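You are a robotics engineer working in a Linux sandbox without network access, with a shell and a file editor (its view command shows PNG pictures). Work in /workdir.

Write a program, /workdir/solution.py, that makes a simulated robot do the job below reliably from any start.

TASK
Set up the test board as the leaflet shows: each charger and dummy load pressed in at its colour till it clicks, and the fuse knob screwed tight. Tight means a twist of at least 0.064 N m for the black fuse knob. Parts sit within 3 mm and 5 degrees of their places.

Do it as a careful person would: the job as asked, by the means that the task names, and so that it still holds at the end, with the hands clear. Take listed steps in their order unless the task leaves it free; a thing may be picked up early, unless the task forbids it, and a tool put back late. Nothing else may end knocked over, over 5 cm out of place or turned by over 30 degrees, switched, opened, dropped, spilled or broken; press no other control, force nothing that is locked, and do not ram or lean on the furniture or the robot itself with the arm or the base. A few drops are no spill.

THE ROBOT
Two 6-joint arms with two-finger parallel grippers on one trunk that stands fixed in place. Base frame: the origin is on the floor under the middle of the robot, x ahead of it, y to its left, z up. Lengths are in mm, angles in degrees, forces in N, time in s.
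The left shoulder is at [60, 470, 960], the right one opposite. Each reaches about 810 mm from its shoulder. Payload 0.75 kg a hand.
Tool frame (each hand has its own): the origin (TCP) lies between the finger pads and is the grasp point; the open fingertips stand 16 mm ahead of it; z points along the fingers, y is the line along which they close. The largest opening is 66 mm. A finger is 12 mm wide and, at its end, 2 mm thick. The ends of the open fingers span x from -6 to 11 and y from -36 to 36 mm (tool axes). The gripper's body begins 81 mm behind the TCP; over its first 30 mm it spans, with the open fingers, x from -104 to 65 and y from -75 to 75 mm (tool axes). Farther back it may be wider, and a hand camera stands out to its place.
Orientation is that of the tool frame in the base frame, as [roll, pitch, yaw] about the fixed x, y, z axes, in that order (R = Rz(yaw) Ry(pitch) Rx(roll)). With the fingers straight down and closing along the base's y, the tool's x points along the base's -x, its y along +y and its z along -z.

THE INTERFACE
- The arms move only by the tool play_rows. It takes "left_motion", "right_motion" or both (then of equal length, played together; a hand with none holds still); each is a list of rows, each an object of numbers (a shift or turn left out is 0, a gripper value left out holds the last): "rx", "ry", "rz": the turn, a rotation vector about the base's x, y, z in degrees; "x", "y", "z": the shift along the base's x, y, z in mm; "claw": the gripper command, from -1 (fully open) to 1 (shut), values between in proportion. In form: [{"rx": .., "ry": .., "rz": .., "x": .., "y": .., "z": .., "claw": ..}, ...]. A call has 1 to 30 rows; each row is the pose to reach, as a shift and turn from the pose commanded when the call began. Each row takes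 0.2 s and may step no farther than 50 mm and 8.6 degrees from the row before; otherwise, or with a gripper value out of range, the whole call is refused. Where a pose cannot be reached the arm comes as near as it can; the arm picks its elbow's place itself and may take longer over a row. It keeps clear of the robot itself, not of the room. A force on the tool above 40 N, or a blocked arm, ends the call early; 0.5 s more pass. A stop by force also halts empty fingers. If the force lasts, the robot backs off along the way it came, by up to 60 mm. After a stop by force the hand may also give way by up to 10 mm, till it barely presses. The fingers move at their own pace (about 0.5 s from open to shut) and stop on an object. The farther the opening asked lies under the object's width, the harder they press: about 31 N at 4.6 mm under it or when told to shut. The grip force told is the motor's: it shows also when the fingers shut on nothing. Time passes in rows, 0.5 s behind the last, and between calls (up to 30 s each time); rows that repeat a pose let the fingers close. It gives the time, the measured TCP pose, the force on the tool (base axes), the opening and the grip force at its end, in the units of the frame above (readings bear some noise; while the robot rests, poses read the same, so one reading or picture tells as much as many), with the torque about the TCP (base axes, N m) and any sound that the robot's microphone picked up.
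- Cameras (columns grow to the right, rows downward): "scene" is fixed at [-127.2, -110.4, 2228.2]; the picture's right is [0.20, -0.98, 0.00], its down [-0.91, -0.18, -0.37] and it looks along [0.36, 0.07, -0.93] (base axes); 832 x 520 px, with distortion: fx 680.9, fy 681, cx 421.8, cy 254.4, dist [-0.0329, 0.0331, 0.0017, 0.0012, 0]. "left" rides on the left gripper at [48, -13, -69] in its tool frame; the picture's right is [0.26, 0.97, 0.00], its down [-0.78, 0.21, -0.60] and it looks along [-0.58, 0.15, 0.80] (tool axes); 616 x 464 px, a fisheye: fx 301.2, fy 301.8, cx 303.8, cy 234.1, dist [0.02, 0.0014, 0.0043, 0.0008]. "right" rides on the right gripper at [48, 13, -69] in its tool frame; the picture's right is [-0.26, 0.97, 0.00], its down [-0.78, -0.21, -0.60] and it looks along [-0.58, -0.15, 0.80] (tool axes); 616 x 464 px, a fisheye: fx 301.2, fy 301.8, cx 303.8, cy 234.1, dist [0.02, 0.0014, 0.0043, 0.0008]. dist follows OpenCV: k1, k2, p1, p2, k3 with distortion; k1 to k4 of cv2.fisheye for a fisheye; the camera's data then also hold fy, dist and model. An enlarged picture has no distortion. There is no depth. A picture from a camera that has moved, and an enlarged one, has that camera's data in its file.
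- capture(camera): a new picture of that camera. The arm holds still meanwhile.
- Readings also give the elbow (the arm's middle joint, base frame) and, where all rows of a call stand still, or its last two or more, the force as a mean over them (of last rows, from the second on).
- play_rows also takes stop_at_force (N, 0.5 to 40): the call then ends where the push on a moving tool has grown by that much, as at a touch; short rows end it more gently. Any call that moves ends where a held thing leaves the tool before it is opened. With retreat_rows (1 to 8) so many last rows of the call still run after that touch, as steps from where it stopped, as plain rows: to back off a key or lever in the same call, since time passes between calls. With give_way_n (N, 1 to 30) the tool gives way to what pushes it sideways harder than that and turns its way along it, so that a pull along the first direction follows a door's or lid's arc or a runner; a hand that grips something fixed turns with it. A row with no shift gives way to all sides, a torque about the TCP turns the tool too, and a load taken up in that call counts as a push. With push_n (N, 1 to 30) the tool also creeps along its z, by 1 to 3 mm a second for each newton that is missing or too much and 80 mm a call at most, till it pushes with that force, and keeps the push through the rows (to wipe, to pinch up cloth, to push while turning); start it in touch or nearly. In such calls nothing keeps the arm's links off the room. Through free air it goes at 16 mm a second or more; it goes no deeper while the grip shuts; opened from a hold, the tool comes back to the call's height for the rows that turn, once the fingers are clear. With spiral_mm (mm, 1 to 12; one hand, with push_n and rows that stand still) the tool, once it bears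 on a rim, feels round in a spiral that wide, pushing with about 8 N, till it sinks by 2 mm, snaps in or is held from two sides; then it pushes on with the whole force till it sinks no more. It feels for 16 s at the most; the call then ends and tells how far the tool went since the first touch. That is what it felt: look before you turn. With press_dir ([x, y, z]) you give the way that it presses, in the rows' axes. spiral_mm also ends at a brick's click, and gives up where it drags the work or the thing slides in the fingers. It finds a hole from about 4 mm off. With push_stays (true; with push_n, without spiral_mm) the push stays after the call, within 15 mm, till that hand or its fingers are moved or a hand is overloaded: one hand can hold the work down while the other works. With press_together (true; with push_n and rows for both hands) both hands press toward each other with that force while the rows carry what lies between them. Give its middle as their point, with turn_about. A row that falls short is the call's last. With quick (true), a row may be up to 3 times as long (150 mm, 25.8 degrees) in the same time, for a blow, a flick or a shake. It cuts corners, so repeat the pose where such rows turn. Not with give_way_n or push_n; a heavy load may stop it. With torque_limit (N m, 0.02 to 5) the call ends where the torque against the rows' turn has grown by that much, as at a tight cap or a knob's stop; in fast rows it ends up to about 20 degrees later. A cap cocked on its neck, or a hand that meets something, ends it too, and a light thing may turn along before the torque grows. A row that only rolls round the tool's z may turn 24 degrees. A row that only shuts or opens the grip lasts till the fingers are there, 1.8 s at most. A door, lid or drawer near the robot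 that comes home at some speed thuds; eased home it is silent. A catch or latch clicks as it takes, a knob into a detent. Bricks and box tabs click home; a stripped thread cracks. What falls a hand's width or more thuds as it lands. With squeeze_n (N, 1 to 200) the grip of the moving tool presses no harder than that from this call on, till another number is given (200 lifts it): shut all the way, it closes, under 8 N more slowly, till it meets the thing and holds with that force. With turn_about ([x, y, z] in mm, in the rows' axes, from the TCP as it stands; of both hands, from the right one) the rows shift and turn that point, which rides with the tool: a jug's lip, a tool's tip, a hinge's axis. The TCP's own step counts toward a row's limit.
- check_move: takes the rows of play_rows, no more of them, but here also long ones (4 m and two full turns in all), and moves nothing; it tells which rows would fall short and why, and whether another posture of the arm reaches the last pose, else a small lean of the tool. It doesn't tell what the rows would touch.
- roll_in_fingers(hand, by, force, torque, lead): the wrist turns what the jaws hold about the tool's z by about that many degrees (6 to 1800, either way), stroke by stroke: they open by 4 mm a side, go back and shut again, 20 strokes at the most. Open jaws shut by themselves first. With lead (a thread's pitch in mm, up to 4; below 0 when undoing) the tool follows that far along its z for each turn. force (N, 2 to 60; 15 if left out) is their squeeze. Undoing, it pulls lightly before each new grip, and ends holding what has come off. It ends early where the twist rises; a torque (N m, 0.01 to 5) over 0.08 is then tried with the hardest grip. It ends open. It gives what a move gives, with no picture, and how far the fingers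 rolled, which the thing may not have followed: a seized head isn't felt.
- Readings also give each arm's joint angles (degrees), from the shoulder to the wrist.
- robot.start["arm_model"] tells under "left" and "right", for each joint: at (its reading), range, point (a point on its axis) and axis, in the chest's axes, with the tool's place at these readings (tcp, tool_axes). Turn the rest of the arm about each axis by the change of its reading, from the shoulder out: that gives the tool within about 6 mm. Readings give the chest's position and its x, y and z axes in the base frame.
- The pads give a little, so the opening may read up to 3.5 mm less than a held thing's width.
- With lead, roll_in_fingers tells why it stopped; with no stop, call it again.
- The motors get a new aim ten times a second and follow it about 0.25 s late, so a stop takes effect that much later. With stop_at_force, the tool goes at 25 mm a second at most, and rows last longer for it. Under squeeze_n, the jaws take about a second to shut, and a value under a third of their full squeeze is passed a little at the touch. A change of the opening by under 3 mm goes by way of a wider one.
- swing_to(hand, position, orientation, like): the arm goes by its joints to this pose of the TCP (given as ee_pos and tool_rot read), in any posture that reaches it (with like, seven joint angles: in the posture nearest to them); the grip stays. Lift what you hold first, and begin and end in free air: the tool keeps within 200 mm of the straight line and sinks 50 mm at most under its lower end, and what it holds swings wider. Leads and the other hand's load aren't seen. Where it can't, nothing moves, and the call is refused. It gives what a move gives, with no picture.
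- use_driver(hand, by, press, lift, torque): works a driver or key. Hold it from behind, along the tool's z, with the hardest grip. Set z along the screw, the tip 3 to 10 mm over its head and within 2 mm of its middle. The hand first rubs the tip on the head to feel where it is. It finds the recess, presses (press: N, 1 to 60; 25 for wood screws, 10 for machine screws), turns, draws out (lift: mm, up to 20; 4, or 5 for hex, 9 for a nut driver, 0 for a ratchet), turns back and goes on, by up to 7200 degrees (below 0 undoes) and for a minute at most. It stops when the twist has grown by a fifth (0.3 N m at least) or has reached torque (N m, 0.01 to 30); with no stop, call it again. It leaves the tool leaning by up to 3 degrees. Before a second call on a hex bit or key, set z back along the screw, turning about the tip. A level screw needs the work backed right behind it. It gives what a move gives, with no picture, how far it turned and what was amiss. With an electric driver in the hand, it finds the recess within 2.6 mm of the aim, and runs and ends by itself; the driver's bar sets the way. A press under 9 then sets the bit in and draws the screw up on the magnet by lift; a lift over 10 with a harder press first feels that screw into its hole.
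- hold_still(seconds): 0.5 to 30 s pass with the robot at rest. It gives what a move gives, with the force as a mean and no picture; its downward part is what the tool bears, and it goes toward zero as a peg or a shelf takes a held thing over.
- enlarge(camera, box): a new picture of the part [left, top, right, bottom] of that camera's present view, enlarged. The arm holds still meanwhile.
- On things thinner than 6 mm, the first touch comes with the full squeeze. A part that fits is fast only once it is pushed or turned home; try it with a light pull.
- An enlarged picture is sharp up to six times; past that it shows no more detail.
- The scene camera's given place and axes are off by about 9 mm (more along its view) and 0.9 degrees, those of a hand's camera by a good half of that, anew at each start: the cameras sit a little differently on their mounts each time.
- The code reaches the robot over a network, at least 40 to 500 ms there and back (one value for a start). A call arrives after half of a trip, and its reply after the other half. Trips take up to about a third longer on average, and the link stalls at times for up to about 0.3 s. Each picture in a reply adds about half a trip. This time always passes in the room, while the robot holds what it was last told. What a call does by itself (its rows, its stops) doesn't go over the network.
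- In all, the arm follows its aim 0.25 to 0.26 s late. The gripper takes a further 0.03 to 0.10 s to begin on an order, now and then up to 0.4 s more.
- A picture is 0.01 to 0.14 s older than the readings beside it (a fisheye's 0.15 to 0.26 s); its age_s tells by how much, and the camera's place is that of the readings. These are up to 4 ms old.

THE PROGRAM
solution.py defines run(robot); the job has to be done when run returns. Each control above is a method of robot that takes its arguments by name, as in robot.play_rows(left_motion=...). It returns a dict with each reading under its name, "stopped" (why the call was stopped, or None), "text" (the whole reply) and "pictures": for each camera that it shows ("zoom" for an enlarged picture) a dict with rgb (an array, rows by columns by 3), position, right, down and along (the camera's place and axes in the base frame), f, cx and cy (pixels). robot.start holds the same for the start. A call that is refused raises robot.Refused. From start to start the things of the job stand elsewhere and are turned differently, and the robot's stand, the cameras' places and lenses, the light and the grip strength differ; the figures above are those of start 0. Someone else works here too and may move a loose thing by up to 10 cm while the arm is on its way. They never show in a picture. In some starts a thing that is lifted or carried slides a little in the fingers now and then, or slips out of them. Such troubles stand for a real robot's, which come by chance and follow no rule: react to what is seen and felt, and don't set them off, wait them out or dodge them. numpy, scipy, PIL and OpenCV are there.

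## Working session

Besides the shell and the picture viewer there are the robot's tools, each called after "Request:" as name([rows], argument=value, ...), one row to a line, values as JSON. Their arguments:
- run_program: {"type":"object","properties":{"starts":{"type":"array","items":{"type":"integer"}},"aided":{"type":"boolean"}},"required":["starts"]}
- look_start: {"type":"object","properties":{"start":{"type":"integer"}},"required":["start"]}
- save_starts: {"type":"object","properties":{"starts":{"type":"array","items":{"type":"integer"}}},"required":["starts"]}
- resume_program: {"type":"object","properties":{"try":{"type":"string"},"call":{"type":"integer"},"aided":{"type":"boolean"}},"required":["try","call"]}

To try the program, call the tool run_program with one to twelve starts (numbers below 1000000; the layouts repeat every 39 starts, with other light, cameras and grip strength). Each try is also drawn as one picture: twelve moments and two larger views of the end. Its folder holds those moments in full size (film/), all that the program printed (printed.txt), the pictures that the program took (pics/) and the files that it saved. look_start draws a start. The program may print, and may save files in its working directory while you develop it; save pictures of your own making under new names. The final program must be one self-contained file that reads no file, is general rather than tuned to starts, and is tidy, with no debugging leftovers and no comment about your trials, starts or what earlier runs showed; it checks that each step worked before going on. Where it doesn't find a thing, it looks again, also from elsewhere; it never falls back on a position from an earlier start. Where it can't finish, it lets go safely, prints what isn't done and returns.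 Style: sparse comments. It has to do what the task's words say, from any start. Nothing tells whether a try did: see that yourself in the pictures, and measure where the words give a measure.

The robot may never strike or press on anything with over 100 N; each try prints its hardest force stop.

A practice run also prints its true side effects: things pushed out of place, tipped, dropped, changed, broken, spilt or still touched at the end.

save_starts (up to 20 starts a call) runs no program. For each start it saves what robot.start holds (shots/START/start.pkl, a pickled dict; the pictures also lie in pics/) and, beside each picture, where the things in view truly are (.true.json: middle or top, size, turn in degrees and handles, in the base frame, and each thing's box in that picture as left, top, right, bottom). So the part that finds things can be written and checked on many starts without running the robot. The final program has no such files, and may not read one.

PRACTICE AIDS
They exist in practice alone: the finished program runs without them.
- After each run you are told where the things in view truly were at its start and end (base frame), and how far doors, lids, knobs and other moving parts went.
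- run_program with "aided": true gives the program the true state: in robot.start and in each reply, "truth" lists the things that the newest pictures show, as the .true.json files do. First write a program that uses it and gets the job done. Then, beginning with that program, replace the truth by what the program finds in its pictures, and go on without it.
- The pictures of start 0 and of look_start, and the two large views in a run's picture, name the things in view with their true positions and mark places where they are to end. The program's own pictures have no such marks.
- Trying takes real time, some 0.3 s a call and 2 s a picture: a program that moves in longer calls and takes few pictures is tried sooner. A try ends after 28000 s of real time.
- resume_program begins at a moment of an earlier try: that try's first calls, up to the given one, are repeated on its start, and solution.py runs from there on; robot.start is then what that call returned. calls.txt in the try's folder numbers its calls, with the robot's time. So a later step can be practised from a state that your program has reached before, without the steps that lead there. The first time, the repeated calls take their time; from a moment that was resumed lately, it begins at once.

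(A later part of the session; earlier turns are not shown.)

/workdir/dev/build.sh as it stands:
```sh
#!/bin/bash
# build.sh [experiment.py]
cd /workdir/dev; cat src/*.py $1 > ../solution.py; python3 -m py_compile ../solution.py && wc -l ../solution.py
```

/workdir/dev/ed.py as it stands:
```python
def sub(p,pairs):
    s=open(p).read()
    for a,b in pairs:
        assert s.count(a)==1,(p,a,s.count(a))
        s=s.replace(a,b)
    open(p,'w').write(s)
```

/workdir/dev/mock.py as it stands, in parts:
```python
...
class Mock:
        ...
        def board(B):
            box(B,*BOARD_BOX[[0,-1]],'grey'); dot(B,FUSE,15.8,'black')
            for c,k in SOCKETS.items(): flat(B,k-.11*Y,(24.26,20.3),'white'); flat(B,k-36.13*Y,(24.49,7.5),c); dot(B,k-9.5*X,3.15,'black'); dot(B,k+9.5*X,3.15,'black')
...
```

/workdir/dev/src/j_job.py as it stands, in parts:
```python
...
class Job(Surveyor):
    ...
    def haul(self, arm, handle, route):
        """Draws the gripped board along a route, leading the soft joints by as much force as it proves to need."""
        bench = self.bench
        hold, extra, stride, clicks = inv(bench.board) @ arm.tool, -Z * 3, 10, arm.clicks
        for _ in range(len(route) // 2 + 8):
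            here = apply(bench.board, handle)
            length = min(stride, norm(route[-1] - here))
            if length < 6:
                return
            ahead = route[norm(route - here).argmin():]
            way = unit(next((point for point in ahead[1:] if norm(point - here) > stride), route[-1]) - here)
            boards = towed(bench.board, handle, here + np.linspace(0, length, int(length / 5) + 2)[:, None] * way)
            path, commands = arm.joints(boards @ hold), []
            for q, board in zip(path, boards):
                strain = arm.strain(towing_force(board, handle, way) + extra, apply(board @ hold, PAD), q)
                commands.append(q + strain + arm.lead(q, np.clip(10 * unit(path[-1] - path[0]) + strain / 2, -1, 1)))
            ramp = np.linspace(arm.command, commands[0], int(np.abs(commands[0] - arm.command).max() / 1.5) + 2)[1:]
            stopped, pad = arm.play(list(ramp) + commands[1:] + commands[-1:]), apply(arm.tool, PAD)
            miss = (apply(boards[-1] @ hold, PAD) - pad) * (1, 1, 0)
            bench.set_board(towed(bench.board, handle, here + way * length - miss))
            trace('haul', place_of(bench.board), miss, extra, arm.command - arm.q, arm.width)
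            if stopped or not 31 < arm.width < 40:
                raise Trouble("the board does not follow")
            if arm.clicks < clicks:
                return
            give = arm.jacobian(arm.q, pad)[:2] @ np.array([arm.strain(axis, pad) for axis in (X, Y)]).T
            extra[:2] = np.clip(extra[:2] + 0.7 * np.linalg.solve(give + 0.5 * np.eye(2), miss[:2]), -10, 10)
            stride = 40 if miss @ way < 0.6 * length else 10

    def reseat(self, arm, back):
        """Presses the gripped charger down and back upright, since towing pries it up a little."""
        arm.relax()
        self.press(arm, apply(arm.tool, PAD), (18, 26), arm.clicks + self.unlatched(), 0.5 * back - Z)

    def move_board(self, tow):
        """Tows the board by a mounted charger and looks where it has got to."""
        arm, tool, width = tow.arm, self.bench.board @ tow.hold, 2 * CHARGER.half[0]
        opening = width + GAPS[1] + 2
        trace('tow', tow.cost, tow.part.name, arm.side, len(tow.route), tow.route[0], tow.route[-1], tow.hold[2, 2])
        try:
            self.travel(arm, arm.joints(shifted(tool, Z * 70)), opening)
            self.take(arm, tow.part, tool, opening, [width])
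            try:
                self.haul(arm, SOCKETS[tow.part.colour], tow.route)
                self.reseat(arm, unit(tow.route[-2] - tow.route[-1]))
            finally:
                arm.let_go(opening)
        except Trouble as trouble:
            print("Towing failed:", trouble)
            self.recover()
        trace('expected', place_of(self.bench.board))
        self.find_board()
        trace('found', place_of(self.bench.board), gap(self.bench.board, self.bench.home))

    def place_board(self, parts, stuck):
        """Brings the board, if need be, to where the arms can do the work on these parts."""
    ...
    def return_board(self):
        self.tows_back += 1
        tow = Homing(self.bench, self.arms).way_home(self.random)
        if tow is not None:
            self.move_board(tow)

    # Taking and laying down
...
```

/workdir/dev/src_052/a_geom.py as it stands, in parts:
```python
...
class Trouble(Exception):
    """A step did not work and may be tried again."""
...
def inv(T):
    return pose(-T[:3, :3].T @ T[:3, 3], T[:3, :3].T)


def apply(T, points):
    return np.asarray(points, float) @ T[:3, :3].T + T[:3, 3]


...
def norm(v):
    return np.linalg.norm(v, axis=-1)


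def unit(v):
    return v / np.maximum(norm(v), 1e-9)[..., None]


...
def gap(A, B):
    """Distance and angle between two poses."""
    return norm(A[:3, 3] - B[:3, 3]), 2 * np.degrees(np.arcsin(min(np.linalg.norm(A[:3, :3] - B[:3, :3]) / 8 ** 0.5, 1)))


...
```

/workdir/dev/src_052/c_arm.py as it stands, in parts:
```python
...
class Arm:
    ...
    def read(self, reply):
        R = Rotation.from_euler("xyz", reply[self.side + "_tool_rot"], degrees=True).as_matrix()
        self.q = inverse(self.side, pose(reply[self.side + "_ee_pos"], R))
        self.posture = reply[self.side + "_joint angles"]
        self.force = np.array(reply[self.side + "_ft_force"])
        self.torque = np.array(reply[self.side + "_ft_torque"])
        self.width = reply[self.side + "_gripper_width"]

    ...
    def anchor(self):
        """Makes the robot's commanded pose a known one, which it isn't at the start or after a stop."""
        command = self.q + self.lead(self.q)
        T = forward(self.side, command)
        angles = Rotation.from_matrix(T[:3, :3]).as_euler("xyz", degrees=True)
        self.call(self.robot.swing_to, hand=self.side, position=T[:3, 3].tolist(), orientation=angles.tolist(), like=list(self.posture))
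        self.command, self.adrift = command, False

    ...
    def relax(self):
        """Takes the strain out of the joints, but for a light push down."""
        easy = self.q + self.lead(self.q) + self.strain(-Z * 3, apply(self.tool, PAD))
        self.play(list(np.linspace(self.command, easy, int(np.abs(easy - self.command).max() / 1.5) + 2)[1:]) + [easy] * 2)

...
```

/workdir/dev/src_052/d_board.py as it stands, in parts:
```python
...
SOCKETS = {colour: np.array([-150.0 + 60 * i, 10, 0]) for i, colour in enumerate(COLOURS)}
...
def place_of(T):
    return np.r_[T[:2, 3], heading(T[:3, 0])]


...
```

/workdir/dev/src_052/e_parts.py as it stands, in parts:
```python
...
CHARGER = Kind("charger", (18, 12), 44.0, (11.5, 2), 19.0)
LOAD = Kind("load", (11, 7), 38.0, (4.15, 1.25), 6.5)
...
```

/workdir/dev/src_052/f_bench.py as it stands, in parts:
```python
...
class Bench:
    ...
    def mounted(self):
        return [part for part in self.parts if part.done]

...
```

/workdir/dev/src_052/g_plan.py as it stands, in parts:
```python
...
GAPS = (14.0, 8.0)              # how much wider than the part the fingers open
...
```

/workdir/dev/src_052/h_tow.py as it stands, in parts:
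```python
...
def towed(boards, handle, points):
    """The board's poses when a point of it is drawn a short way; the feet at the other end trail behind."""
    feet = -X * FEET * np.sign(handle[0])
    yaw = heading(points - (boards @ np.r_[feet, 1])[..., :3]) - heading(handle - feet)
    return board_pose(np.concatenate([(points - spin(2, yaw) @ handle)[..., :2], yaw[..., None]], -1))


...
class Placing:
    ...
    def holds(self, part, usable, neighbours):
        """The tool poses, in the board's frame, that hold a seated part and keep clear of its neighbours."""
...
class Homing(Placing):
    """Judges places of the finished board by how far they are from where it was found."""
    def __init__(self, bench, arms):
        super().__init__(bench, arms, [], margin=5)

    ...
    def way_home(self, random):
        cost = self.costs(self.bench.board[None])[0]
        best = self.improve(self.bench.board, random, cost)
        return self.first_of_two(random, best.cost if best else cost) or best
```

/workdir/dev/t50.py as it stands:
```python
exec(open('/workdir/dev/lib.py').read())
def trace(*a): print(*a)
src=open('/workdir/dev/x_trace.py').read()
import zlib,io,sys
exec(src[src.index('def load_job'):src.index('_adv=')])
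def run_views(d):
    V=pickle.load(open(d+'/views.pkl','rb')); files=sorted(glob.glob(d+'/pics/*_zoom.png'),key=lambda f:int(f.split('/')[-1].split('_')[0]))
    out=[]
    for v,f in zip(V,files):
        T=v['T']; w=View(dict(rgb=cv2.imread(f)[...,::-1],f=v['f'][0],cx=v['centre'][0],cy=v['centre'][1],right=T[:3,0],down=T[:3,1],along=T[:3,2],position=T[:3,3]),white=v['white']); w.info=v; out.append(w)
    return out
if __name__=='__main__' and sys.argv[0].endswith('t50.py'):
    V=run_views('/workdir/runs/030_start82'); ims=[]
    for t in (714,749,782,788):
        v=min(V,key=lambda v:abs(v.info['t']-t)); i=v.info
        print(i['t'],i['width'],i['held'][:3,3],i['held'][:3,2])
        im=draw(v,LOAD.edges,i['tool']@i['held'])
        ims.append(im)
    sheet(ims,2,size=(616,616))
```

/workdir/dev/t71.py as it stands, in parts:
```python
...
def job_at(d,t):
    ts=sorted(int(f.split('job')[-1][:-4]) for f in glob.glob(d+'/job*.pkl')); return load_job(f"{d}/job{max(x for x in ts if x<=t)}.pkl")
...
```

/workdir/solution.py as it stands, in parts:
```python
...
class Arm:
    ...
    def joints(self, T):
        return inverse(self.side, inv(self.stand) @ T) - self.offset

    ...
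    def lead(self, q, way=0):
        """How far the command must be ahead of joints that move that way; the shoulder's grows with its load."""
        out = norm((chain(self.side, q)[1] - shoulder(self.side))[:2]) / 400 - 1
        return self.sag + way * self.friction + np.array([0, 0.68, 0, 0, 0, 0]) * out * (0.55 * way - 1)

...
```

```bash
cd /workdir/dev; PYTHONPATH=. python3 - <<'E'
from ed import sub
sub('src/j_job.py',[
('''        """Draws the gripped board along a route, leading the soft joints by as much force as it proves to need."""
        bench = self.bench
        hold, extra, stride, clicks = inv(bench.board) @ arm.tool, -Z * 3, 10, arm.clicks
        for _ in range(len(route) // 2 + 8):
            here = apply(bench.board, handle)
            length = min(stride, norm(route[-1] - here))
            if length < 6:
                return
            ahead = route[norm(route - here).argmin():]
            way = unit(next((point for point in ahead[1:] if norm(point - here) > stride), route[-1]) - here)
            boards = towed(bench.board, handle, here + np.linspace(0, length, int(length / 5) + 2)[:, None] * way)
''','''        """Draws the gripped board along a route, leading the soft joints by as much force as it proves to need.

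        Tells whether it got to the end."""
        bench, laden = self.bench, any(part.kind is LOAD for part in self.bench.mounted())
        pace, extra = (1.5, np.zeros(3)) if laden else (5, -Z * 3)
        hold, stride, clicks = inv(bench.board) @ arm.tool, 10, arm.clicks
        for _ in range(len(route) // 2 + 8):
            here = apply(bench.board, handle)
            rest = route[-1] - here
            if rest @ unit(route[-1] - route[-2]) < 6 and norm(rest) < 35:
                return True
            ahead, length = route[norm(route - here).argmin():], min(stride, norm(rest))
            way = unit(next((point for point in ahead[1:] if norm(point - here) > stride), route[-1]) - here)
            boards = towed(bench.board, handle, here + np.linspace(0, length, int(length / pace) + 2)[:, None] * way)
'''),
('''            ramp = np.linspace(arm.command, commands[0], int(np.abs(commands[0] - arm.command).max() / 1.5) + 2)[1:]
''','''            ramp = np.linspace(arm.command, commands[0], int(np.abs(commands[0] - arm.command).max() / (0.3 * pace)) + 2)[1:]
'''),
('''            trace('haul', place_of(bench.board), miss, extra, arm.command - arm.q, arm.width)
            if stopped or not 31 < arm.width < 40:
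                raise Trouble("the board does not follow")
            if arm.clicks < clicks:
                return
''','''            trace('haul', place_of(bench.board), miss, extra, arm.command - arm.q, arm.width, arm.force, norm(arm.force))
            if not 31 < arm.width < 40:
                raise Trouble("the fingers have lost their hold")
            if stopped or arm.clicks < clicks:
                break
'''),
('''            stride = 40 if miss @ way < 0.6 * length else 10
''','''            stride = 40 if miss @ way < 0.6 * length else 10
        return False
'''),
('''        """Presses the gripped charger down and back upright, since towing pries it up a little."""
        arm.relax()
''','''        """Presses the gripped charger down and back upright, since towing pries it up a little."""
        if arm.adrift:
            arm.anchor()
        arm.relax()
'''),
('''        """Tows the board by a mounted charger and looks where it has got to."""
        arm, tool, width = tow.arm, self.bench.board @ tow.hold, 2 * CHARGER.half[0]
        opening = width + GAPS[1] + 2
''','''        """Tows the board by a mounted charger and looks where it has got to; tells whether that went as planned."""
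        arm, tool, width = tow.arm, self.bench.board @ tow.hold, 2 * CHARGER.half[0]
        opening, arrived = width + GAPS[1] + 2, False
'''),
('''                self.haul(arm, SOCKETS[tow.part.colour], tow.route)
                self.reseat(arm, unit(tow.route[-2] - tow.route[-1]))
''','''                arrived = self.haul(arm, SOCKETS[tow.part.colour], tow.route)
                last = max(norm(tow.route - apply(self.bench.board, SOCKETS[tow.part.colour])).argmin(), 1)
                self.reseat(arm, unit(tow.route[last - 1] - tow.route[last]))
'''),
('''        trace('found', place_of(self.bench.board), gap(self.bench.board, self.bench.home))
''','''        trace('found', place_of(self.bench.board), gap(self.bench.board, self.bench.home))
        return arrived
'''),
('''        self.tows_back += 1
        tow = Homing(self.bench, self.arms).way_home(self.random)
        if tow is not None:
            self.move_board(tow)
''','''        """Tows the board toward the place where it was found; a tow that fails uses up more of the tries."""
        self.tows_back += 3
        tow = Homing(self.bench, self.arms).way_home(self.random)
        if tow is not None and self.move_board(tow):
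            self.tows_back -= 2
'''),
])
E
cat > t122.py <<'E'
exec(open('/workdir/dev/t71.py').read().split("if sys.argv[0]")[0])
trace=lambda *a:None
d='/workdir/runs/051_start338'
ts=sorted(int(f.split('job')[-1][:-4]) for f in glob.glob(d+'/job*.pkl')); job=job_at(d,ts[-1]); b=job.bench
for p in b.parts: p.done,p.held,p.T=True,False,b.board@p.seat
g=b.grasps[CHARGER]
for m in (5,6,7,8,9,10,12):
    H=Homing(b,job.arms); H.margin=m
    for part in H.handles:
        h=H.holds(part,g.fits&(g.width==36),[p for p in b.mounted() if p is not part])
        print(m,part.colour,sorted(set(np.degrees(np.arccos(-h[:,2,2])).round().tolist())))
print(g.held[g.fits&(g.width==36)][:,:3,3].round(0)[:30], CHARGER.half, CHARGER.height, LOAD.half, LOAD.height)
E
python3 t122.py; sed -n 1,60p src/g_plan.py
```

```text
5 red [24.0, 34.0, 41.0, 48.0, 55.0]
5 white [34.0, 41.0, 48.0, 55.0]
5 green [34.0, 41.0, 48.0, 55.0]
6 red [34.0, 41.0, 48.0, 55.0]
6 white [34.0, 41.0, 48.0, 55.0]
6 green [34.0, 41.0, 48.0, 55.0]
7 red [34.0, 41.0, 48.0, 55.0]
7 white [34.0, 41.0, 48.0, 55.0]
7 green [34.0, 41.0, 48.0, 55.0]
8 red [41.0, 48.0, 55.0]
8 white [55.0]
8 green [41.0, 48.0, 55.0]
9 red [48.0, 55.0]
9 white []
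9 green [41.0, 48.0, 55.0]
10 red []
10 white []
10 green []
12 red []
12 white []
12 green []
[[  4.   0.  39.]
 [  4.   0.  45.]
 [  4.   0.  32.]
 [  4.   0.  49.]
 [  4.   0.  39.]
 [  4.   0.  45.]
 [  4.   0.  32.]
 [  4.   0.  49.]
 [ -2.   0.  38.]
 [ -3.   0.  44.]
 [ -0.   0.  32.]
 [ -4.   0.  48.]
 [ 10.   0.  38.]
 [ 11.   0.  44.]
 [  8.   0.  32.]
 [ 12.   0.  48.]
 [ -5.   0.  38.]
 [ -5.   0.  44.]
 [ -1.   0.  32.]
 [ -6.   0.  48.]
 [ 13.   0.  38.]
 [ 13.   0.  44.]
 [  9.   0.  32.]
 [ 14.   0.  48.]
 [ -9.   0.  36.]
 [-11.   0.  42.]
 [ -4.   0.  31.]
 [-12.   0.  46.]
 [ 17.   0.  36.]
 [ 19.   0.  42.]] [18. 12.] 44.0 [11.  7.] 38.0

# ---------------------------------------------------------------- grasps

GAPS = (14.0, 8.0)              # how much wider than the part the fingers open
LEANS = (0, 12, 24, 34, 41, 48, 55, 70, 90, 110, 125, 135, 143)     # of the hand against the part's axis
SPOTS = {CHARGER: [(28, 3), (34, 5), (21, 4), (38, 6), (13, 4), (7, 5)],        # where the pads touch: how high, and how far aside
         LOAD: [(23, 1), (26, 4), (29, 2)], KNOB: [(10, 0), (12.5, 3), (6, 2)]}
STEEPEST = 56                   # the most that the hand leans at the board


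def rate(arm, tools, spans, relief):
    """How good it is to bring the hand down to tool poses around things of these spans, and how far to open it."""
    tilt = np.degrees(np.arccos(np.clip(-tools[..., 2, 2], -1, 1)))
    able = (tilt < 64) & (np.abs(tools[..., 2, 1]) < 0.22)
    slack, opening, merit = np.zeros(able.shape), np.zeros(able.shape), np.full(able.shape, -np.inf)
    slack[able] = np.minimum(arm.slack(tools[able]), arm.slack(pose(Z * 45) @ tools[able]) + 2)
    for span, (rank, extra) in itertools.product(np.unique(spans), enumerate(GAPS)):
        index = np.nonzero((slack > 1) & (spans == span) & (merit < 2 - rank) & (span + extra < OPEN + 3))
        room = relief.room(tools[index], hand_points(span + extra))
        value = np.where(room > 0, np.interp(room, (2, 4, 6, 10), (0, 1.6, 2.3, 2.8)) - 0.9 * rank, -np.inf)
        opening[index] = np.where(value > merit[index], min(span + extra, OPEN), opening[index])
        merit[index] = np.maximum(value, merit[index])
    return merit + np.interp(slack, (1, 6, 16), (0, 1.5, 2.5)) - (tilt / 42) ** 2, opening


class Grasps:
    """The ways to hold a kind of part. Those that don't fit the board serve to move the part to a better place."""

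    def __init__(self, kind, random=None):
        """With a random generator, the grasps that don't fit the board are varied a little."""
        self.kind, self.random, found = kind, random, []
        for axis, lean, flip in itertools.product([X, Y][:1 if kind is KNOB else 2], LEANS, (1, -1)):
            for rank, (height, aside) in enumerate(SPOTS[kind]):
                point = Z * height + np.cross(axis, Z) * aside * (lean > 20)
                nearest = lean > 30 and rank in ((0, 1) if lean < 120 else (0, len(SPOTS[kind]) - 1))
                for skew in (0, -12, 12, -22, 22, -32, 32) if nearest else (0,):
                    fits = lean < STEEPEST and height > kind.height * 0.45 and not skew
                    found.append(self.entry(axis * flip, rot(axis * lean) @ -Z, point, skew, fits, lean, 0.35 * rank + abs(skew) / 9))
        if kind is CHARGER:
            for lean, flip, aside, skew in itertools.product((0, -20, 20, -35, 35, -42, 42, -48, 48), (1, -1), (0, -8, 8), (0, -15, 15)):
                point = np.array([aside, 9 + abs(lean) / 18, kind.height / 2])
                found.append(self.entry(Z * flip, rot(Z * lean) @ -Y, point, skew, False, 90, 2 + abs(aside) / 12 + abs(skew) / 9))
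        self.held, self.taking, self.width, self.span, self.fits, self.lean, self.quality = map(np.array, zip(*found))
        self.holding = np.linalg.inv(self.held)
        self.turns = np.array([pose(R=spin(2, yaw)) for yaw in range(0, 360, 15 if kind is KNOB else 180)])

    def entry(self, y, z, point, skew, fits, lean, flaw):
        """A skewed hand turns the lying part as the fingers close."""
        if self.random is not None and not fits:
            z, skew = rot(y * self.random.uniform(-6, 6)) @ z, skew + self.random.uniform(-6, 6)
            point = point + np.cross(y, self.random.uniform(-2, 2, 3))
        R = np.array([np.cross(y, z), y, z]).T
        tool = pose(point - R @ PAD, R)
        taking = turned(tool, skew * (Y if y[2] else np.cross(y, Z)), point)
        width, span = (2 * np.abs(apply(inv(T), self.kind.body)[:, 1]).max() for T in (tool, taking))
        hides_stem = fits and tool[2, 0] > 0.05
        return inv(tool), taking, round(width), round(span), fits, lean, 0.6 - 3 * hides_stem - flaw

    def merits(self, arm, T, relief, wanted, taking=False, near=None):
        """For each wanted grasp of a part at T: the merit, tool pose and opening of the best way to apply it."""
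```

```bash
cd /workdir/dev; sed -i 's/super().__init__(bench, arms, \[\], margin=5)/super().__init__(bench, arms, [], margin=7)/' src/h_tow.py; grep -n "margin=7" src/h_tow.py; awk '$0 ~ / 99[0-9]/' ../runs/051_start338/calls.txt | cut -c1-250 | head -8; cat final.py; (time ./m_all.sh 4 26) 2>&1 | tail -12
```

```text
156:        super().__init__(bench, arms, [], margin=7)
470 990.4 s play_rows
471 992.4 s play_rows
472 993.7 s play_rows
473 995.2 s play_rows
474 997.6 s play_rows
475 999.0 s play_rows
import glob,re
s=''.join(open(f).read() for f in sorted(glob.glob('/workdir/dev/src/*.py')))
s=re.sub(r'(?m)^ *trace\(.*\n','',s)
for a in ('        before = part.T\n','        self.force = np.array(reply[self.side + "_ft_force"])\n'):
    assert s.count(a)==1; s=s.replace(a,'')
s=re.sub(r'\n+(# -{20})',r'\n\n\n\1',s)
open('/workdir/solution.py','w').write(s)
4 OK  cpu 30 t 925 pics 53 tows 6 grips 19  
26 OK  cpu 34 t 936 pics 57 tows 6 grips 20  

real	0m34.766s
user	1m0.766s
sys	0m2.405s
```

```bash
cd /workdir/dev; cat > t123.py <<'E'
exec(open('/workdir/dev/t71.py').read().split("if sys.argv[0]")[0])
trace=lambda *a:print(*a)
d='/workdir/runs/051_start338'
ts=sorted(int(f.split('job')[-1][:-4]) for f in glob.glob(d+'/job*.pkl')); job=job_at(d,ts[-1]); b=job.bench
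for p in b.parts: p.done,p.held,p.T=True,False,b.board@p.seat
job.arms[0].clicks=10; job.arms[1].clicks=0
tow=Homing(b,job.arms).way_home(job.random); arm=tow.arm
arm.q=arm.joints(b.board@tow.hold); arm.command=arm.q+arm.lead(arm.q); arm.width=35; arm.force=np.zeros(3)
_j=arm.joints; last=[None]
def j(T): last[0]=_j(T); return last[0]
arm.joints=j
def play(cs,*a,**k): print('rows',len(cs)); arm.command=cs[-1]; arm.q=last[0][-1] if last[0].ndim>1 else arm.q
arm.play=play
job.travel=job.take=lambda *a:None; job.find_board=lambda:None; arm.let_go=lambda o:None; arm.adrift=False
print(job.move_board(tow))
E
python3 t123.py | cut -c1-200; ./build.sh x_trace.py; rm -rf src_053; cp -r src src_053; python3 -c "import ast;ast.parse(open('/workdir/solution.py').read())"; df -h /workdir | tail -1
```

```text
tow 21.08261595795895 red charger right 23 [ 321.34 -313.8   795.  ] [483.52 -70.07 795.  ] -0.8290375725550417
rows 16
haul [ 397.42 -173.21   64.27] [0. 0. 0.] [0. 0. 0.] [ 3.14 -1.15 -3.88 -1.47 -2.66  0.13] 35 [0. 0. 0.] 0.0
rows 29
haul [ 410.29 -137.01   61.99] [ 0. -0.  0.] [0. 0. 0.] [ 3.   -1.2  -3.87 -1.47 -2.71  0.12] 35 [0. 0. 0.] 0.0
rows 29
haul [ 423.69 -101.45   59.42] [-0.  0.  0.] [0. 0. 0.] [ 2.83 -1.24 -3.82 -1.45 -2.76  0.13] 35 [0. 0. 0.] 0.0
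rows 29
haul [437.62 -66.67  56.52] [0. 0. 0.] [0. 0. 0.] [ 2.61 -1.28 -3.73 -1.4  -2.79  0.17] 35 [0. 0. 0.] 0.0
rows 29
haul [452.04 -32.83  53.24] [-0.  0.  0.] [0. 0. 0.] [ 2.36 -1.31 -3.6  -1.32 -2.82  0.21] 35 [0. 0. 0.] 0.0
rows 34
haul [477.81  -2.25  53.72] [0. 0. 0.] [0. 0. 0.] [ 0.06 -1.34 -3.46 -2.2  -2.65  0.07] 35 [0. 0. 0.] 0.0
rows 32
haul [506.52  21.34  57.12] [0. 0. 0.] [0. 0. 0.] [-1.26 -1.31 -3.22 -2.49 -2.6   0.05] 35 [0. 0. 0.] 0.0
rows 29
haul [534.14  43.79  61.25] [0. 0. 0.] [0. 0. 0.] [-1.08 -1.33 -3.11 -2.19 -2.67  0.04] 35 [0. 0. 0.] 0.0
rows 24
haul [555.89  61.7   65.04] [-0.  0.  0.] [0. 0. 0.] [-0.79 -1.34 -2.99 -1.83 -2.73  0.03] 35 [0. 0. 0.] 0.0
rows 4
rows 10
pressed 18 True
expected [555.89  61.7   65.04]
found [555.89  61.7   65.04] (np.float64(34.75316221291244), np.float64(14.615051871529266))
True
2294 ../solution.py
/dev/vda        252G  3.6G   78G   5% /
```

Request:
run_program(starts=[355,377,369,380,383,365,359,372])

```text
start 355: the program ran to its end; ended at 1183 s after 471 calls; force stops 0; side effects: none; picture: runs/052_start355/film.png
truly, at the start (base frame, mm): test board middle [618.0, 36.0, 772.0], turned 16.0 degrees; red charger middle [601.0, 309.0, 788.0], turned -89.0 degrees; red dummy load middle [481.0, -318.0, 792.0], turned -95.0 degrees; white charger middle [579.0, 455.0, 762.0], turned 85.0 degrees; white dummy load middle [619.0, -262.0, 792.0], turned -95.0 degrees; blue charger middle [712.0, 218.0, 762.0], turned 169.0 degrees; blue dummy load middle [487.0, -250.0, 792.0], turned -95.0 degrees; yellow charger middle [600.0, 377.0, 788.0], turned -89.0 degrees; yellow dummy load middle [547.0, -324.0, 792.0], turned -95.0 degrees; green charger middle [535.0, 307.0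, 788.0], turned -89.0 degrees; green dummy load middle [553.0, -256.0, 792.0], turned -95.0 degrees; black fuse knob middle [705.0, -369.0, 769.0], turned 167.0 degrees; load block middle [550.0, -290.0, 763.0], turned -95.0 degrees; charger block middle [601.0, 343.0, 763.0], turned -89.0 degrees
truly, at the end (base frame, mm): test board middle [609.0, 29.0, 772.0], turned 35.0 degrees; red charger middle [480.0, -48.0, 808.0], turned -145.0 degrees; red dummy load middle [480.0, -48.0, 855.0], turned -145.0 degrees; white charger middle [529.0, -14.0, 807.0], turned 35.0 degrees; white dummy load middle [529.0, -14.0, 855.0], turned -145.0 degrees; blue charger middle [783.0, 249.0, 762.0], turned 167.0 degrees; blue dummy load middle [487.0, -250.0, 792.0], turned -95.0 degrees; yellow charger middle [628.0, 55.0, 807.0], turned -145.0 degrees; yellow dummy load middle [628.0, 55.0, 855.0], turned -145.0 degrees; green charger middle [677.0, 89.0, 808.0], turned -145.0 degrees; green dummy load middle [677.0, 89.0, 855.0], turned -145.0 degrees; black fuse knob middle [729.0, 125.0, 795.0], turned 96.0 degrees; twelve volt two amp adapter box lid middle [200.0, 814.0, 1008.0], turned to -0.0 degrees (shut 0.0, open 170.0); twelve volt two amp adapter box middle [200.0, 810.0, 984.0], turned -87.0 degrees; free end of the full spare tape roll middle [424.0, 739.0, 984.0], turned to 0.0 degrees (shut -10.0, open 178.0); full spare tape roll middle [410.0, 800.0, 984.0], turned -90.0 degrees
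truly, parts that move: free end of the full spare tape roll turns from -10 (shut) to 178 (open) degrees: 0 at the start, 0 to 0 on the way, 0 at the end; twelve volt two amp adapter box lid turns from 0 (shut) to 170 (open) degrees: -0 at the start, -0 to -0 on the way, -0 at the end; flat adapter box lid turns from 0 (shut) to 170 (open) degrees: -0 at the start, -0 to -0 on the way, -0 at the end; gashed adapter box lid turns from 0 (shut) to 170 (open) degrees: -0 at the start, -0 to -0 on the way, -0 at the end; long box lid turns from 0 (shut) to 170 (open) degrees: -0 at the start, -0 to -0 on the way, -0 at the end; small flat box lid turns from 0 (shut) to 170 (open) degrees: -0 at the start, -0 to -0 on the way, -0 at the end
Trying again: the fingers did not close on the blue charger
Trying again: there is no way to mount the blue charger
Trying again: there is no way to mount the blue charger
Trying again: there is no way to mount the blue charger
Trying again: there is no way to mount the blue charger
Trying again: there is no way to mount the blue charger
Trying again: there is no way to mount the blue charger
Trying again: there is no way to mount the blue charger
Trying again: there is no way to mount the blue charger
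Trying again: there is no way to mount the blue charger
Trying again: there is no way to mount the blue charger
Trying again: there is no way to mount the blue charger
Trying again: there is no way to mount the blue charger
Trying again: there is no way to mount the blue charger
Trying again: there is no way to mount the blue charger
Trying again: there is no way to mount the blue charger
Trying again: there is no way to mount the blue charger
Trying again: there is no way to mount the blue charger
Trying again: there is no way to mount the blue charger
Trying again: there is no way to mount the blue charger
Trying again: the green load did not go home
Not done: the blue charger is not mounted, the blue load is not mounted

start 377: the program ran to its end; ended at 1059 s after 497 calls; force stops 0; side effects: none; picture: runs/052_start377/film.png
truly, at the start (base frame, mm): test board middle [595.0, 68.0, 772.0], turned 50.0 degrees; red charger middle [610.0, 316.0, 788.0], turned -90.0 degrees; red dummy load middle [503.0, -283.0, 792.0], turned -112.0 degrees; white charger middle [455.0, 385.0, 762.0], turned -87.0 degrees; white dummy load middle [651.0, -269.0, 792.0], turned -112.0 degrees; blue charger middle [763.0, 301.0, 762.0], turned 2.0 degrees; blue dummy load middle [528.0, -220.0, 792.0], turned -112.0 degrees; yellow charger middle [541.0, 460.0, 762.0], turned 57.0 degrees; yellow dummy load middle [564.0, -307.0, 792.0], turned -112.0 degrees; green charger middle [544.0, 316.0, 788.0], turned -90.0 degrees; green dummy load middle [589.0, -244.0, 792.0], turned -112.0 degrees; black fuse knob middle [747.0, -274.0, 769.0], turned -156.0 degrees; charger block middle [610.0, 350.0, 763.0], turned -90.0 degrees; load block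 middle [577.0, -276.0, 763.0], turned -112.0 degrees
truly, at the end (base frame, mm): test board middle [576.0, 64.0, 772.0], turned 61.0 degrees; red charger middle [495.0, -63.0, 808.0], turned -119.0 degrees; red dummy load middle [495.0, -63.0, 855.0], turned -118.0 degrees; white charger middle [524.0, -10.0, 807.0], turned -119.0 degrees; white dummy load middle [524.0, -10.0, 855.0], turned -119.0 degrees; blue charger middle [553.0, 42.0, 807.0], turned -119.0 degrees; blue dummy load middle [553.0, 42.0, 855.0], turned -119.0 degrees; yellow charger middle [582.0, 95.0, 807.0], turned -119.0 degrees; yellow dummy load middle [582.0, 95.0, 855.0], turned -119.0 degrees; green charger middle [611.0, 147.0, 807.0], turned -119.0 degrees; green dummy load middle [611.0, 147.0, 855.0], turned -119.0 degrees; black fuse knob middle [641.0, 202.0, 795.0], turned 165.0 degrees; free end of the full spare tape roll middle [424.0, 739.0, 984.0], turned to 0.0 degrees (shut -10.0, open 178.0); full spare tape roll middle [410.0, 800.0, 984.0], turned -90.0 degrees
truly, parts that move: free end of the full spare tape roll turns from -10 (shut) to 178 (open) degrees: 0 at the start, 0 to 0 on the way, 0 at the end; flat adapter box lid turns from 0 (shut) to 170 (open) degrees: -0 at the start, -0 to -0 on the way, -0 at the end; gashed adapter box lid turns from 0 (shut) to 170 (open) degrees: -0 at the start, -0 to -0 on the way, -0 at the end; long box lid turns from 0 (shut) to 170 (open) degrees: -0 at the start, -0 to -0 on the way, -0 at the end; small flat box lid turns from 0 (shut) to 170 (open) degrees: -0 at the start, -0 to -0 on the way, -0 at the end
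The board is set up.

start 369: the program ran to its end; ended at 1418 s after 610 calls; force stops 0; side effects: none; picture: runs/052_start369/film.png
truly, at the start (base frame, mm): test board middle [518.0, -14.0, 772.0], turned 32.0 degrees; red charger middle [548.0, 243.0, 788.0], turned -96.0 degrees; red dummy load middle [442.0, -323.0, 792.0], turned -86.0 degrees; white charger middle [501.0, 443.0, 762.0], turned -123.0 degrees; white dummy load middle [569.0, -247.0, 792.0], turned -86.0 degrees; blue charger middle [712.0, 241.0, 762.0], turned 120.0 degrees; blue dummy load middle [437.0, -256.0, 792.0], turned -86.0 degrees; yellow charger middle [556.0, 310.0, 788.0], turned -96.0 degrees; yellow dummy load middle [508.0, -319.0, 792.0], turned -86.0 degrees; green charger middle [482.0, 250.0, 788.0], turned -96.0 degrees; green dummy load middle [503.0, -251.0, 792.0], turned -86.0 degrees; black fuse knob middle [682.0, -250.0, 768.0], turned -44.0 degrees; charger block middle [552.0, 277.0, 763.0], turned -96.0 degrees; load block middle [505.0, -285.0, 763.0], turned -86.0 degrees
truly, at the end (base frame, mm): test board middle [515.0, 6.0, 772.0], turned 15.0 degrees; red charger middle [368.0, -24.0, 808.0], turned -165.0 degrees; red dummy load middle [368.0, -24.0, 855.0], turned -165.0 degrees; white charger middle [425.0, -9.0, 807.0], turned 15.0 degrees; white dummy load middle [425.0, -9.0, 855.0], turned -164.0 degrees; blue charger middle [483.0, 7.0, 807.0], turned 15.0 degrees; blue dummy load middle [483.0, 7.0, 855.0], turned -164.0 degrees; yellow charger middle [541.0, 23.0, 807.0], turned -165.0 degrees; yellow dummy load middle [541.0, 23.0, 855.0], turned -164.0 degrees; green charger middle [598.0, 39.0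, 808.0], turned -165.0 degrees; green dummy load middle [597.0, 39.0, 855.0], turned -165.0 degrees; black fuse knob middle [660.0, 56.0, 795.0], turned -122.0 degrees; free end of the full spare tape roll middle [374.0, 689.0, 984.0], turned to 0.0 degrees (shut -10.0, open 178.0); full spare tape roll middle [360.0, 750.0, 984.0], turned -90.0 degrees
truly, parts that move: free end of the full spare tape roll turns from -10 (shut) to 178 (open) degrees: 0 at the start, 0 to 0 on the way, 0 at the end; twelve volt two amp adapter box lid turns from 0 (shut) to 170 (open) degrees: -0 at the start, -0 to -0 on the way, -0 at the end; flat adapter box lid turns from 0 (shut) to 170 (open) degrees: -0 at the start, -0 to -0 on the way, -0 at the end; long box lid turns from 0 (shut) to 170 (open) degrees: -0 at the start, -0 to -0 on the way, -0 at the end; small flat box lid turns from 0 (shut) to 170 (open) degrees: -0 at the start, -0 to -0 on the way, -0 at the end; gashed adapter box lid turns from 0 (shut) to 170 (open) degrees: -0 at the start, -0 to -0 on the way, -0 at the end
Trying again: the white charger did not find its hole
Trying again: the black knob is no longer where it was
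The board is set up.

start 380: the program ran to its end; ended at 927 s after 459 calls; force stops 2, the hardest at 40 N; side effects: none; picture: runs/052_start380/film.png
truly, at the start (base frame, mm): test board middle [503.0, 34.0, 772.0], turned -136.0 degrees; red charger middle [510.0, 266.0, 788.0], turned -90.0 degrees; red dummy load middle [416.0, -310.0, 792.0], turned -109.0 degrees; white charger middle [423.0, 423.0, 762.0], turned -30.0 degrees; white dummy load middle [563.0, -288.0, 792.0], turned -109.0 degrees; blue charger middle [607.0, 417.0, 762.0], turned -10.0 degrees; blue dummy load middle [438.0, -246.0, 792.0], turned -109.0 degrees; yellow charger middle [499.0, 420.0, 762.0], turned -98.0 degrees; yellow dummy load middle [479.0, -331.0, 792.0], turned -109.0 degrees; green charger middle [444.0, 266.0, 788.0], turned -90.0 degrees; green dummy load middle [501.0, -267.0, 792.0], turned -109.0 degrees; black fuse knob middle [541.0, -352.0, 775.0], turned -109.0 degrees; load block middle [490.0, -299.0, 763.0], turned -109.0 degrees; charger block middle [510.0, 300.0, 763.0], turned -90.0 degrees
truly, at the end (base frame, mm): test board middle [496.0, 16.0, 772.0], turned -147.0 degrees; red charger middle [627.0, 89.0, 808.0], turned -147.0 degrees; red dummy load middle [627.0, 89.0, 855.0], turned -146.0 degrees; white charger middle [577.0, 56.0, 808.0], turned 33.0 degrees; white dummy load middle [576.0, 56.0, 855.0], turned -148.0 degrees; blue charger middle [527.0, 24.0, 808.0], turned -147.0 degrees; blue dummy load middle [527.0, 24.0, 855.0], turned 33.0 degrees; yellow charger middle [476.0, -9.0, 807.0], turned -147.0 degrees; yellow dummy load middle [476.0, -9.0, 855.0], turned -148.0 degrees; green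 charger middle [426.0, -41.0, 808.0], turned -147.0 degrees; green dummy load middle [426.0, -41.0, 855.0], turned -147.0 degrees; black fuse knob middle [373.0, -76.0, 795.0], turned -163.0 degrees; free end of the full spare tape roll middle [324.0, 689.0, 984.0], turned to 0.0 degrees (shut -10.0, open 178.0); full spare tape roll middle [310.0, 750.0, 984.0], turned -90.0 degrees; twelve volt two amp adapter box lid middle [100.0, 764.0, 1008.0], turned to -0.0 degrees (shut 0.0, open 170.0); twelve volt two amp adapter box middle [100.0, 760.0, 984.0], turned -87.0 degrees
truly, parts that move: free end of the full spare tape roll turns from -10 (shut) to 178 (open) degrees: 0 at the start, 0 to 0 on the way, 0 at the end; twelve volt two amp adapter box lid turns from 0 (shut) to 170 (open) degrees: -0 at the start, -0 to -0 on the way, -0 at the end; long box lid turns from 0 (shut) to 170 (open) degrees: -0 at the start, -0 to -0 on the way, -0 at the end; flat adapter box lid turns from 0 (shut) to 170 (open) degrees: -0 at the start, -0 to -0 on the way, -0 at the end; small flat box lid turns from 0 (shut) to 170 (open) degrees: -0 at the start, -0 to -0 on the way, -0 at the end; gashed adapter box lid turns from 0 (shut) to 170 (open) degrees: -0 at the start, -0 to -0 on the way, -0 at the end
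Towing failed: the fingers did not get down around the green charger
The board is set up.

start 383: the program ran to its end; ended at 1070 s after 500 calls; force stops 0; side effects: none; picture: runs/052_start383/film.png
truly, at the start (base frame, mm): test board middle [434.0, -1.0, 772.0], turned 37.0 degrees; red charger middle [433.0, 226.0, 762.0], turned 60.0 degrees; red dummy load middle [389.0, -310.0, 792.0], turned -86.0 degrees; white charger middle [291.0, 313.0, 762.0], turned 118.0 degrees; white dummy load middle [516.0, -233.0, 792.0], turned -86.0 degrees; blue charger middle [536.0, 195.0, 762.0], turned -166.0 degrees; blue dummy load middle [384.0, -242.0, 792.0], turned -86.0 degrees; yellow charger middle [460.0, 384.0, 788.0], turned -90.0 degrees; yellow dummy load middle [455.0, -306.0, 792.0], turned -86.0 degrees; green charger middle [346.0, 215.0, 762.0], turned 123.0 degrees; green dummy load middle [450.0, -238.0, 792.0], turned -86.0 degrees; black fuse knob middle [595.0, -245.0, 769.0], turned 143.0 degrees; load block middle [453.0, -272.0, 763.0], turned -86.0 degrees; charger block middle [460.0, 350.0, 763.0], turned -90.0 degrees
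truly, at the end (base frame, mm): test board middle [416.0, -6.0, 772.0], turned 39.0 degrees; red charger middle [293.0, -92.0, 808.0], turned -141.0 degrees; red dummy load middle [293.0, -92.0, 855.0], turned -141.0 degrees; white charger middle [340.0, -54.0, 807.0], turned -141.0 degrees; white dummy load middle [340.0, -54.0, 855.0], turned -142.0 degrees; blue charger middle [386.0, -17.0, 808.0], turned 39.0 degrees; blue dummy load middle [386.0, -17.0, 855.0], turned -141.0 degrees; yellow charger middle [433.0, 21.0, 808.0], turned -141.0 degrees; yellow dummy load middle [433.0, 21.0, 855.0], turned -141.0 degrees; green charger middle [480.0, 59.0, 807.0], turned 39.0 degrees; green dummy load middle [480.0, 59.0, 855.0], turned 39.0 degrees; black fuse knob middle [529.0, 98.0, 795.0], turned -23.0 degrees; free end of the full spare tape roll middle [274.0, 739.0, 984.0], turned to 0.0 degrees (shut -10.0, open 178.0); full spare tape roll middle [260.0, 800.0, 984.0], turned -90.0 degrees; charger block middle [460.0, 350.0, 763.0], turned -90.0 degrees; load block middle [453.0, -272.0, 763.0], turned -86.0 degrees
truly, parts that move: free end of the full spare tape roll turns from -10 (shut) to 178 (open) degrees: 0 at the start, 0 to 0 on the way, 0 at the end; twelve volt two amp adapter box lid turns from 0 (shut) to 170 (open) degrees: -0 at the start, -0 to -0 on the way, -0 at the end; gashed adapter box lid turns from 0 (shut) to 170 (open) degrees: -0 at the start, -0 to -0 on the way, -0 at the end; flat adapter box lid turns from 0 (shut) to 170 (open) degrees: -0 at the start, -0 to -0 on the way, -0 at the end; free end of the packing tape roll turns from -10 (shut) to 178 (open) degrees: 0 at the start, 0 to 0 on the way, 0 at the end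; small flat box lid turns from 0 (shut) to 170 (open) degrees: -0 at the start, -0 to -0 on the way, -0 at the end
Trying again: the red load did not go home
The board is set up.

start 365: the program ran to its end; ended at 957 s after 476 calls; force stops 0; side effects: none; picture: runs/052_start365/film.png
truly, at the start (base frame, mm): test board middle [566.0, -2.0, 772.0], turned 68.0 degrees; red charger middle [560.0, 266.0, 788.0], turned -90.0 degrees; red dummy load middle [403.0, -369.0, 792.0], turned -91.0 degrees; white charger middle [404.0, 279.0, 762.0], turned -85.0 degrees; white dummy load middle [536.0, -304.0, 792.0], turned -91.0 degrees; blue charger middle [719.0, 276.0, 762.0], turned -92.0 degrees; blue dummy load middle [404.0, -301.0, 792.0], turned -91.0 degrees; yellow charger middle [481.0, 435.0, 762.0], turned 112.0 degrees; yellow dummy load middle [469.0, -371.0, 792.0], turned -91.0 degrees; green charger middle [494.0, 266.0, 788.0], turned -90.0 degrees; green dummy load middle [470.0, -303.0, 792.0], turned -91.0 degrees; black fuse knob middle [686.0, -346.0, 769.0], turned -55.0 degrees; charger block middle [560.0, 300.0, 763.0], turned -90.0 degrees; load block middle [470.0, -337.0, 763.0], turned -91.0 degrees
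truly, at the end (base frame, mm): test board middle [550.0, 6.0, 772.0], turned 75.0 degrees; red charger middle [501.0, -136.0, 808.0], turned -105.0 degrees; red dummy load middle [501.0, -134.0, 855.0], turned -106.0 degrees; white charger middle [517.0, -78.0, 807.0], turned 75.0 degrees; white dummy load middle [517.0, -78.0, 855.0], turned -105.0 degrees; blue charger middle [533.0, -21.0, 808.0], turned -105.0 degrees; blue dummy load middle [533.0, -21.0, 855.0], turned 74.0 degrees; yellow charger middle [549.0, 37.0, 807.0], turned 75.0 degrees; yellow dummy load middle [549.0, 37.0, 855.0], turned -106.0 degrees; green charger middle [565.0, 95.0, 808.0], turned -105.0 degrees; green dummy load middle [565.0, 95.0, 855.0], turned 75.0 degrees; black fuse knob middle [581.0, 156.0, 795.0], turned -156.0 degrees; free end of the full spare tape roll middle [374.0, 689.0, 984.0], turned to 0.0 degrees (shut -10.0, open 178.0); twelve volt two amp adapter box lid middle [150.0, 764.0, 1008.0], turned to -0.0 degrees (shut 0.0, open 170.0); twelve volt two amp adapter box middle [150.0, 760.0, 984.0], turned -87.0 degrees; full spare tape roll middle [360.0, 750.0, 984.0], turned -90.0 degrees
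truly, parts that move: free end of the full spare tape roll turns from -10 (shut) to 178 (open) degrees: 0 at the start, 0 to 0 on the way, 0 at the end; twelve volt two amp adapter box lid turns from 0 (shut) to 170 (open) degrees: -0 at the start, -0 to -0 on the way, -0 at the end; gashed adapter box lid turns from 0 (shut) to 170 (open) degrees: -0 at the start, -0 to -0 on the way, -0 at the end; flat adapter box lid turns from 0 (shut) to 170 (open) degrees: -0 at the start, -0 to -0 on the way, -0 at the end; long box lid turns from 0 (shut) to 170 (open) degrees: -0 at the start, -0 to -0 on the way, -0 at the end; small flat box lid turns from 0 (shut) to 170 (open) degrees: -0 at the start, -0 to -0 on the way, -0 at the end
Trying again: the blue charger is no longer where it was
Trying again: the black knob did not go home
The board is set up.

start 359: the program ran to its end; ended at 1033 s after 501 calls; force stops 0; side effects: none; picture: runs/052_start359/film.png
truly, at the start (base frame, mm): test board middle [414.0, 79.0, 772.0], turned -28.0 degrees; red charger middle [459.0, 267.0, 762.0], turned 154.0 degrees; red dummy load middle [341.0, -231.0, 792.0], turned -94.0 degrees; white charger middle [394.0, 434.0, 788.0], turned -90.0 degrees; white dummy load middle [477.0, -172.0, 792.0], turned -94.0 degrees; blue charger middle [601.0, 363.0, 762.0], turned 23.0 degrees; blue dummy load middle [345.0, -163.0, 792.0], turned -94.0 degrees; yellow charger middle [374.0, 541.0, 762.0], turned 42.0 degrees; yellow dummy load middle [407.0, -236.0, 792.0], turned -94.0 degrees; green charger middle [394.0, 366.0, 788.0], turned -90.0 degrees; green dummy load middle [411.0, -168.0, 792.0], turned -94.0 degrees; black fuse knob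 middle [586.0, -128.0, 769.0], turned 18.0 degrees; charger block middle [460.0, 400.0, 763.0], turned -90.0 degrees; load block middle [409.0, -202.0, 763.0], turned -94.0 degrees; packing tape roll middle [551.0, 586.0, 774.0], turned -87.0 degrees; small flat box lid middle [713.0, 531.0, 784.0], turned to -0.0 degrees (shut 0.0, open 170.0)
truly, at the end (base frame, mm): test board middle [404.0, 69.0, 772.0], turned -14.0 degrees; red charger middle [260.0, 114.0, 807.0], turned 166.0 degrees; red dummy load middle [260.0, 114.0, 855.0], turned 166.0 degrees; white charger middle [319.0, 100.0, 808.0], turned -14.0 degrees; white dummy load middle [319.0, 100.0, 855.0], turned 166.0 degrees; blue charger middle [377.0, 85.0, 807.0], turned -14.0 degrees; blue dummy load middle [377.0, 85.0, 855.0], turned -14.0 degrees; yellow charger middle [435.0, 71.0, 807.0], turned 166.0 degrees; yellow dummy load middle [435.0, 71.0, 855.0], turned -14.0 degrees; green charger middle [494.0, 57.0, 808.0], turned 166.0 degrees; green dummy load middle [494.0, 57.0, 855.0], turned 166.0 degrees; black fuse knob middle [555.0, 42.0, 795.0], turned 156.0 degrees; charger block middle [460.0, 400.0, 763.0], turned -90.0 degrees
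truly, parts that move: small flat box lid turns from 0 (shut) to 170 (open) degrees: -0 at the start, -0 to -0 on the way, -0 at the end; gashed adapter box lid turns from 0 (shut) to 170 (open) degrees: -0 at the start, -0 to -0 on the way, -0 at the end; twelve volt two amp adapter box lid turns from 0 (shut) to 170 (open) degrees: -0 at the start, -0 to -0 on the way, -0 at the end; flat adapter box lid turns from 0 (shut) to 170 (open) degrees: -0 at the start, -0 to -0 on the way, -0 at the end; long box lid turns from 0 (shut) to 170 (open) degrees: -0 at the start, -0 to -0 on the way, -0 at the end; free end of the packing tape roll turns from -10 (shut) to 178 (open) degrees: 0 at the start, 0 to 0 on the way, 0 at the end
The board is set up.

start 372: the program ran to its end; ended at 1076 s after 468 calls; force stops 0; side effects: none; picture: runs/052_start372/film.png
truly, at the start (base frame, mm): test board middle [568.0, 98.0, 772.0], turned 164.0 degrees; red charger middle [560.0, 266.0, 788.0], turned -90.0 degrees; red dummy load middle [505.0, -378.0, 792.0], turned -70.0 degrees; white charger middle [387.0, 404.0, 762.0], turned 117.0 degrees; white dummy load middle [606.0, -269.0, 792.0], turned -70.0 degrees; blue charger middle [626.0, 266.0, 788.0], turned -90.0 degrees; blue dummy load middle [482.0, -314.0, 792.0], turned -70.0 degrees; yellow charger middle [498.0, 453.0, 762.0], turned 128.0 degrees; yellow dummy load middle [567.0, -355.0, 792.0], turned -70.0 degrees; green charger middle [494.0, 266.0, 788.0], turned -90.0 degrees; green dummy load middle [544.0, -291.0, 792.0], turned -70.0 degrees; black fuse knob middle [711.0, -283.0, 763.0], turned -93.0 degrees; charger block middle [560.0, 300.0, 763.0], turned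 -90.0 degrees; load block middle [555.0, -323.0, 763.0], turned -70.0 degrees; packing tape roll middle [657.0, 495.0, 774.0], turned -93.0 degrees; free end of the full spare tape roll middle [374.0, 690.0, 984.0], turned to 0.0 degrees (shut -10.0, open 178.0)
truly, at the end (base frame, mm): test board middle [554.0, 89.0, 772.0], turned 162.0 degrees; red charger middle [693.0, 32.0, 807.0], turned 162.0 degrees; red dummy load middle [693.0, 32.0, 855.0], turned -18.0 degrees; white charger middle [636.0, 51.0, 807.0], turned 162.0 degrees; white dummy load middle [636.0, 51.0, 855.0], turned 161.0 degrees; blue charger middle [579.0, 70.0, 807.0], turned 162.0 degrees; blue dummy load middle [579.0, 70.0, 855.0], turned 162.0 degrees; yellow charger middle [522.0, 89.0, 807.0], turned -18.0 degrees; yellow dummy load middle [522.0, 89.0, 855.0], turned -18.0 degrees; green charger middle [465.0, 108.0, 808.0], turned -18.0 degrees; green dummy load middle [465.0, 108.0, 855.0], turned -18.0 degrees; black fuse knob middle [406.0, 128.0, 795.0], turned -12.0 degrees; free end of the full spare tape roll middle [374.0, 690.0, 984.0], turned to 0.0 degrees (shut -10.0, open 178.0); twelve volt two amp adapter box lid middle [150.0, 764.0, 1008.0], turned to -0.0 degrees (shut 0.0, open 170.0); twelve volt two amp adapter box middle [150.0, 760.0, 984.0], turned -87.0 degrees; full spare tape roll middle [360.0, 750.0, 984.0], turned -90.0 degrees
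truly, parts that move: free end of the full spare tape roll turns from -10 (shut) to 178 (open) degrees: 0 at the start, 0 to 0 on the way, 0 at the end; twelve volt two amp adapter box lid turns from 0 (shut) to 170 (open) degrees: -0 at the start, -0 to -0 on the way, -0 at the end; gashed adapter box lid turns from 0 (shut) to 170 (open) degrees: -0 at the start, -0 to -0 on the way, -0 at the end; flat adapter box lid turns from 0 (shut) to 170 (open) degrees: -0 at the start, -0 to -0 on the way, -0 at the end; long box lid turns from 0 (shut) to 170 (open) degrees: -0 at the start, -0 to -0 on the way, -0 at the end; small flat box lid turns from 0 (shut) to 170 (open) degrees: -0 at the start, -0 to -0 on the way, -0 at the end
Trying again: the red charger did not find its hole
Trying again: the red charger did not find its hole
Trying again: the blue load did not find its hole
The board is set up.
```

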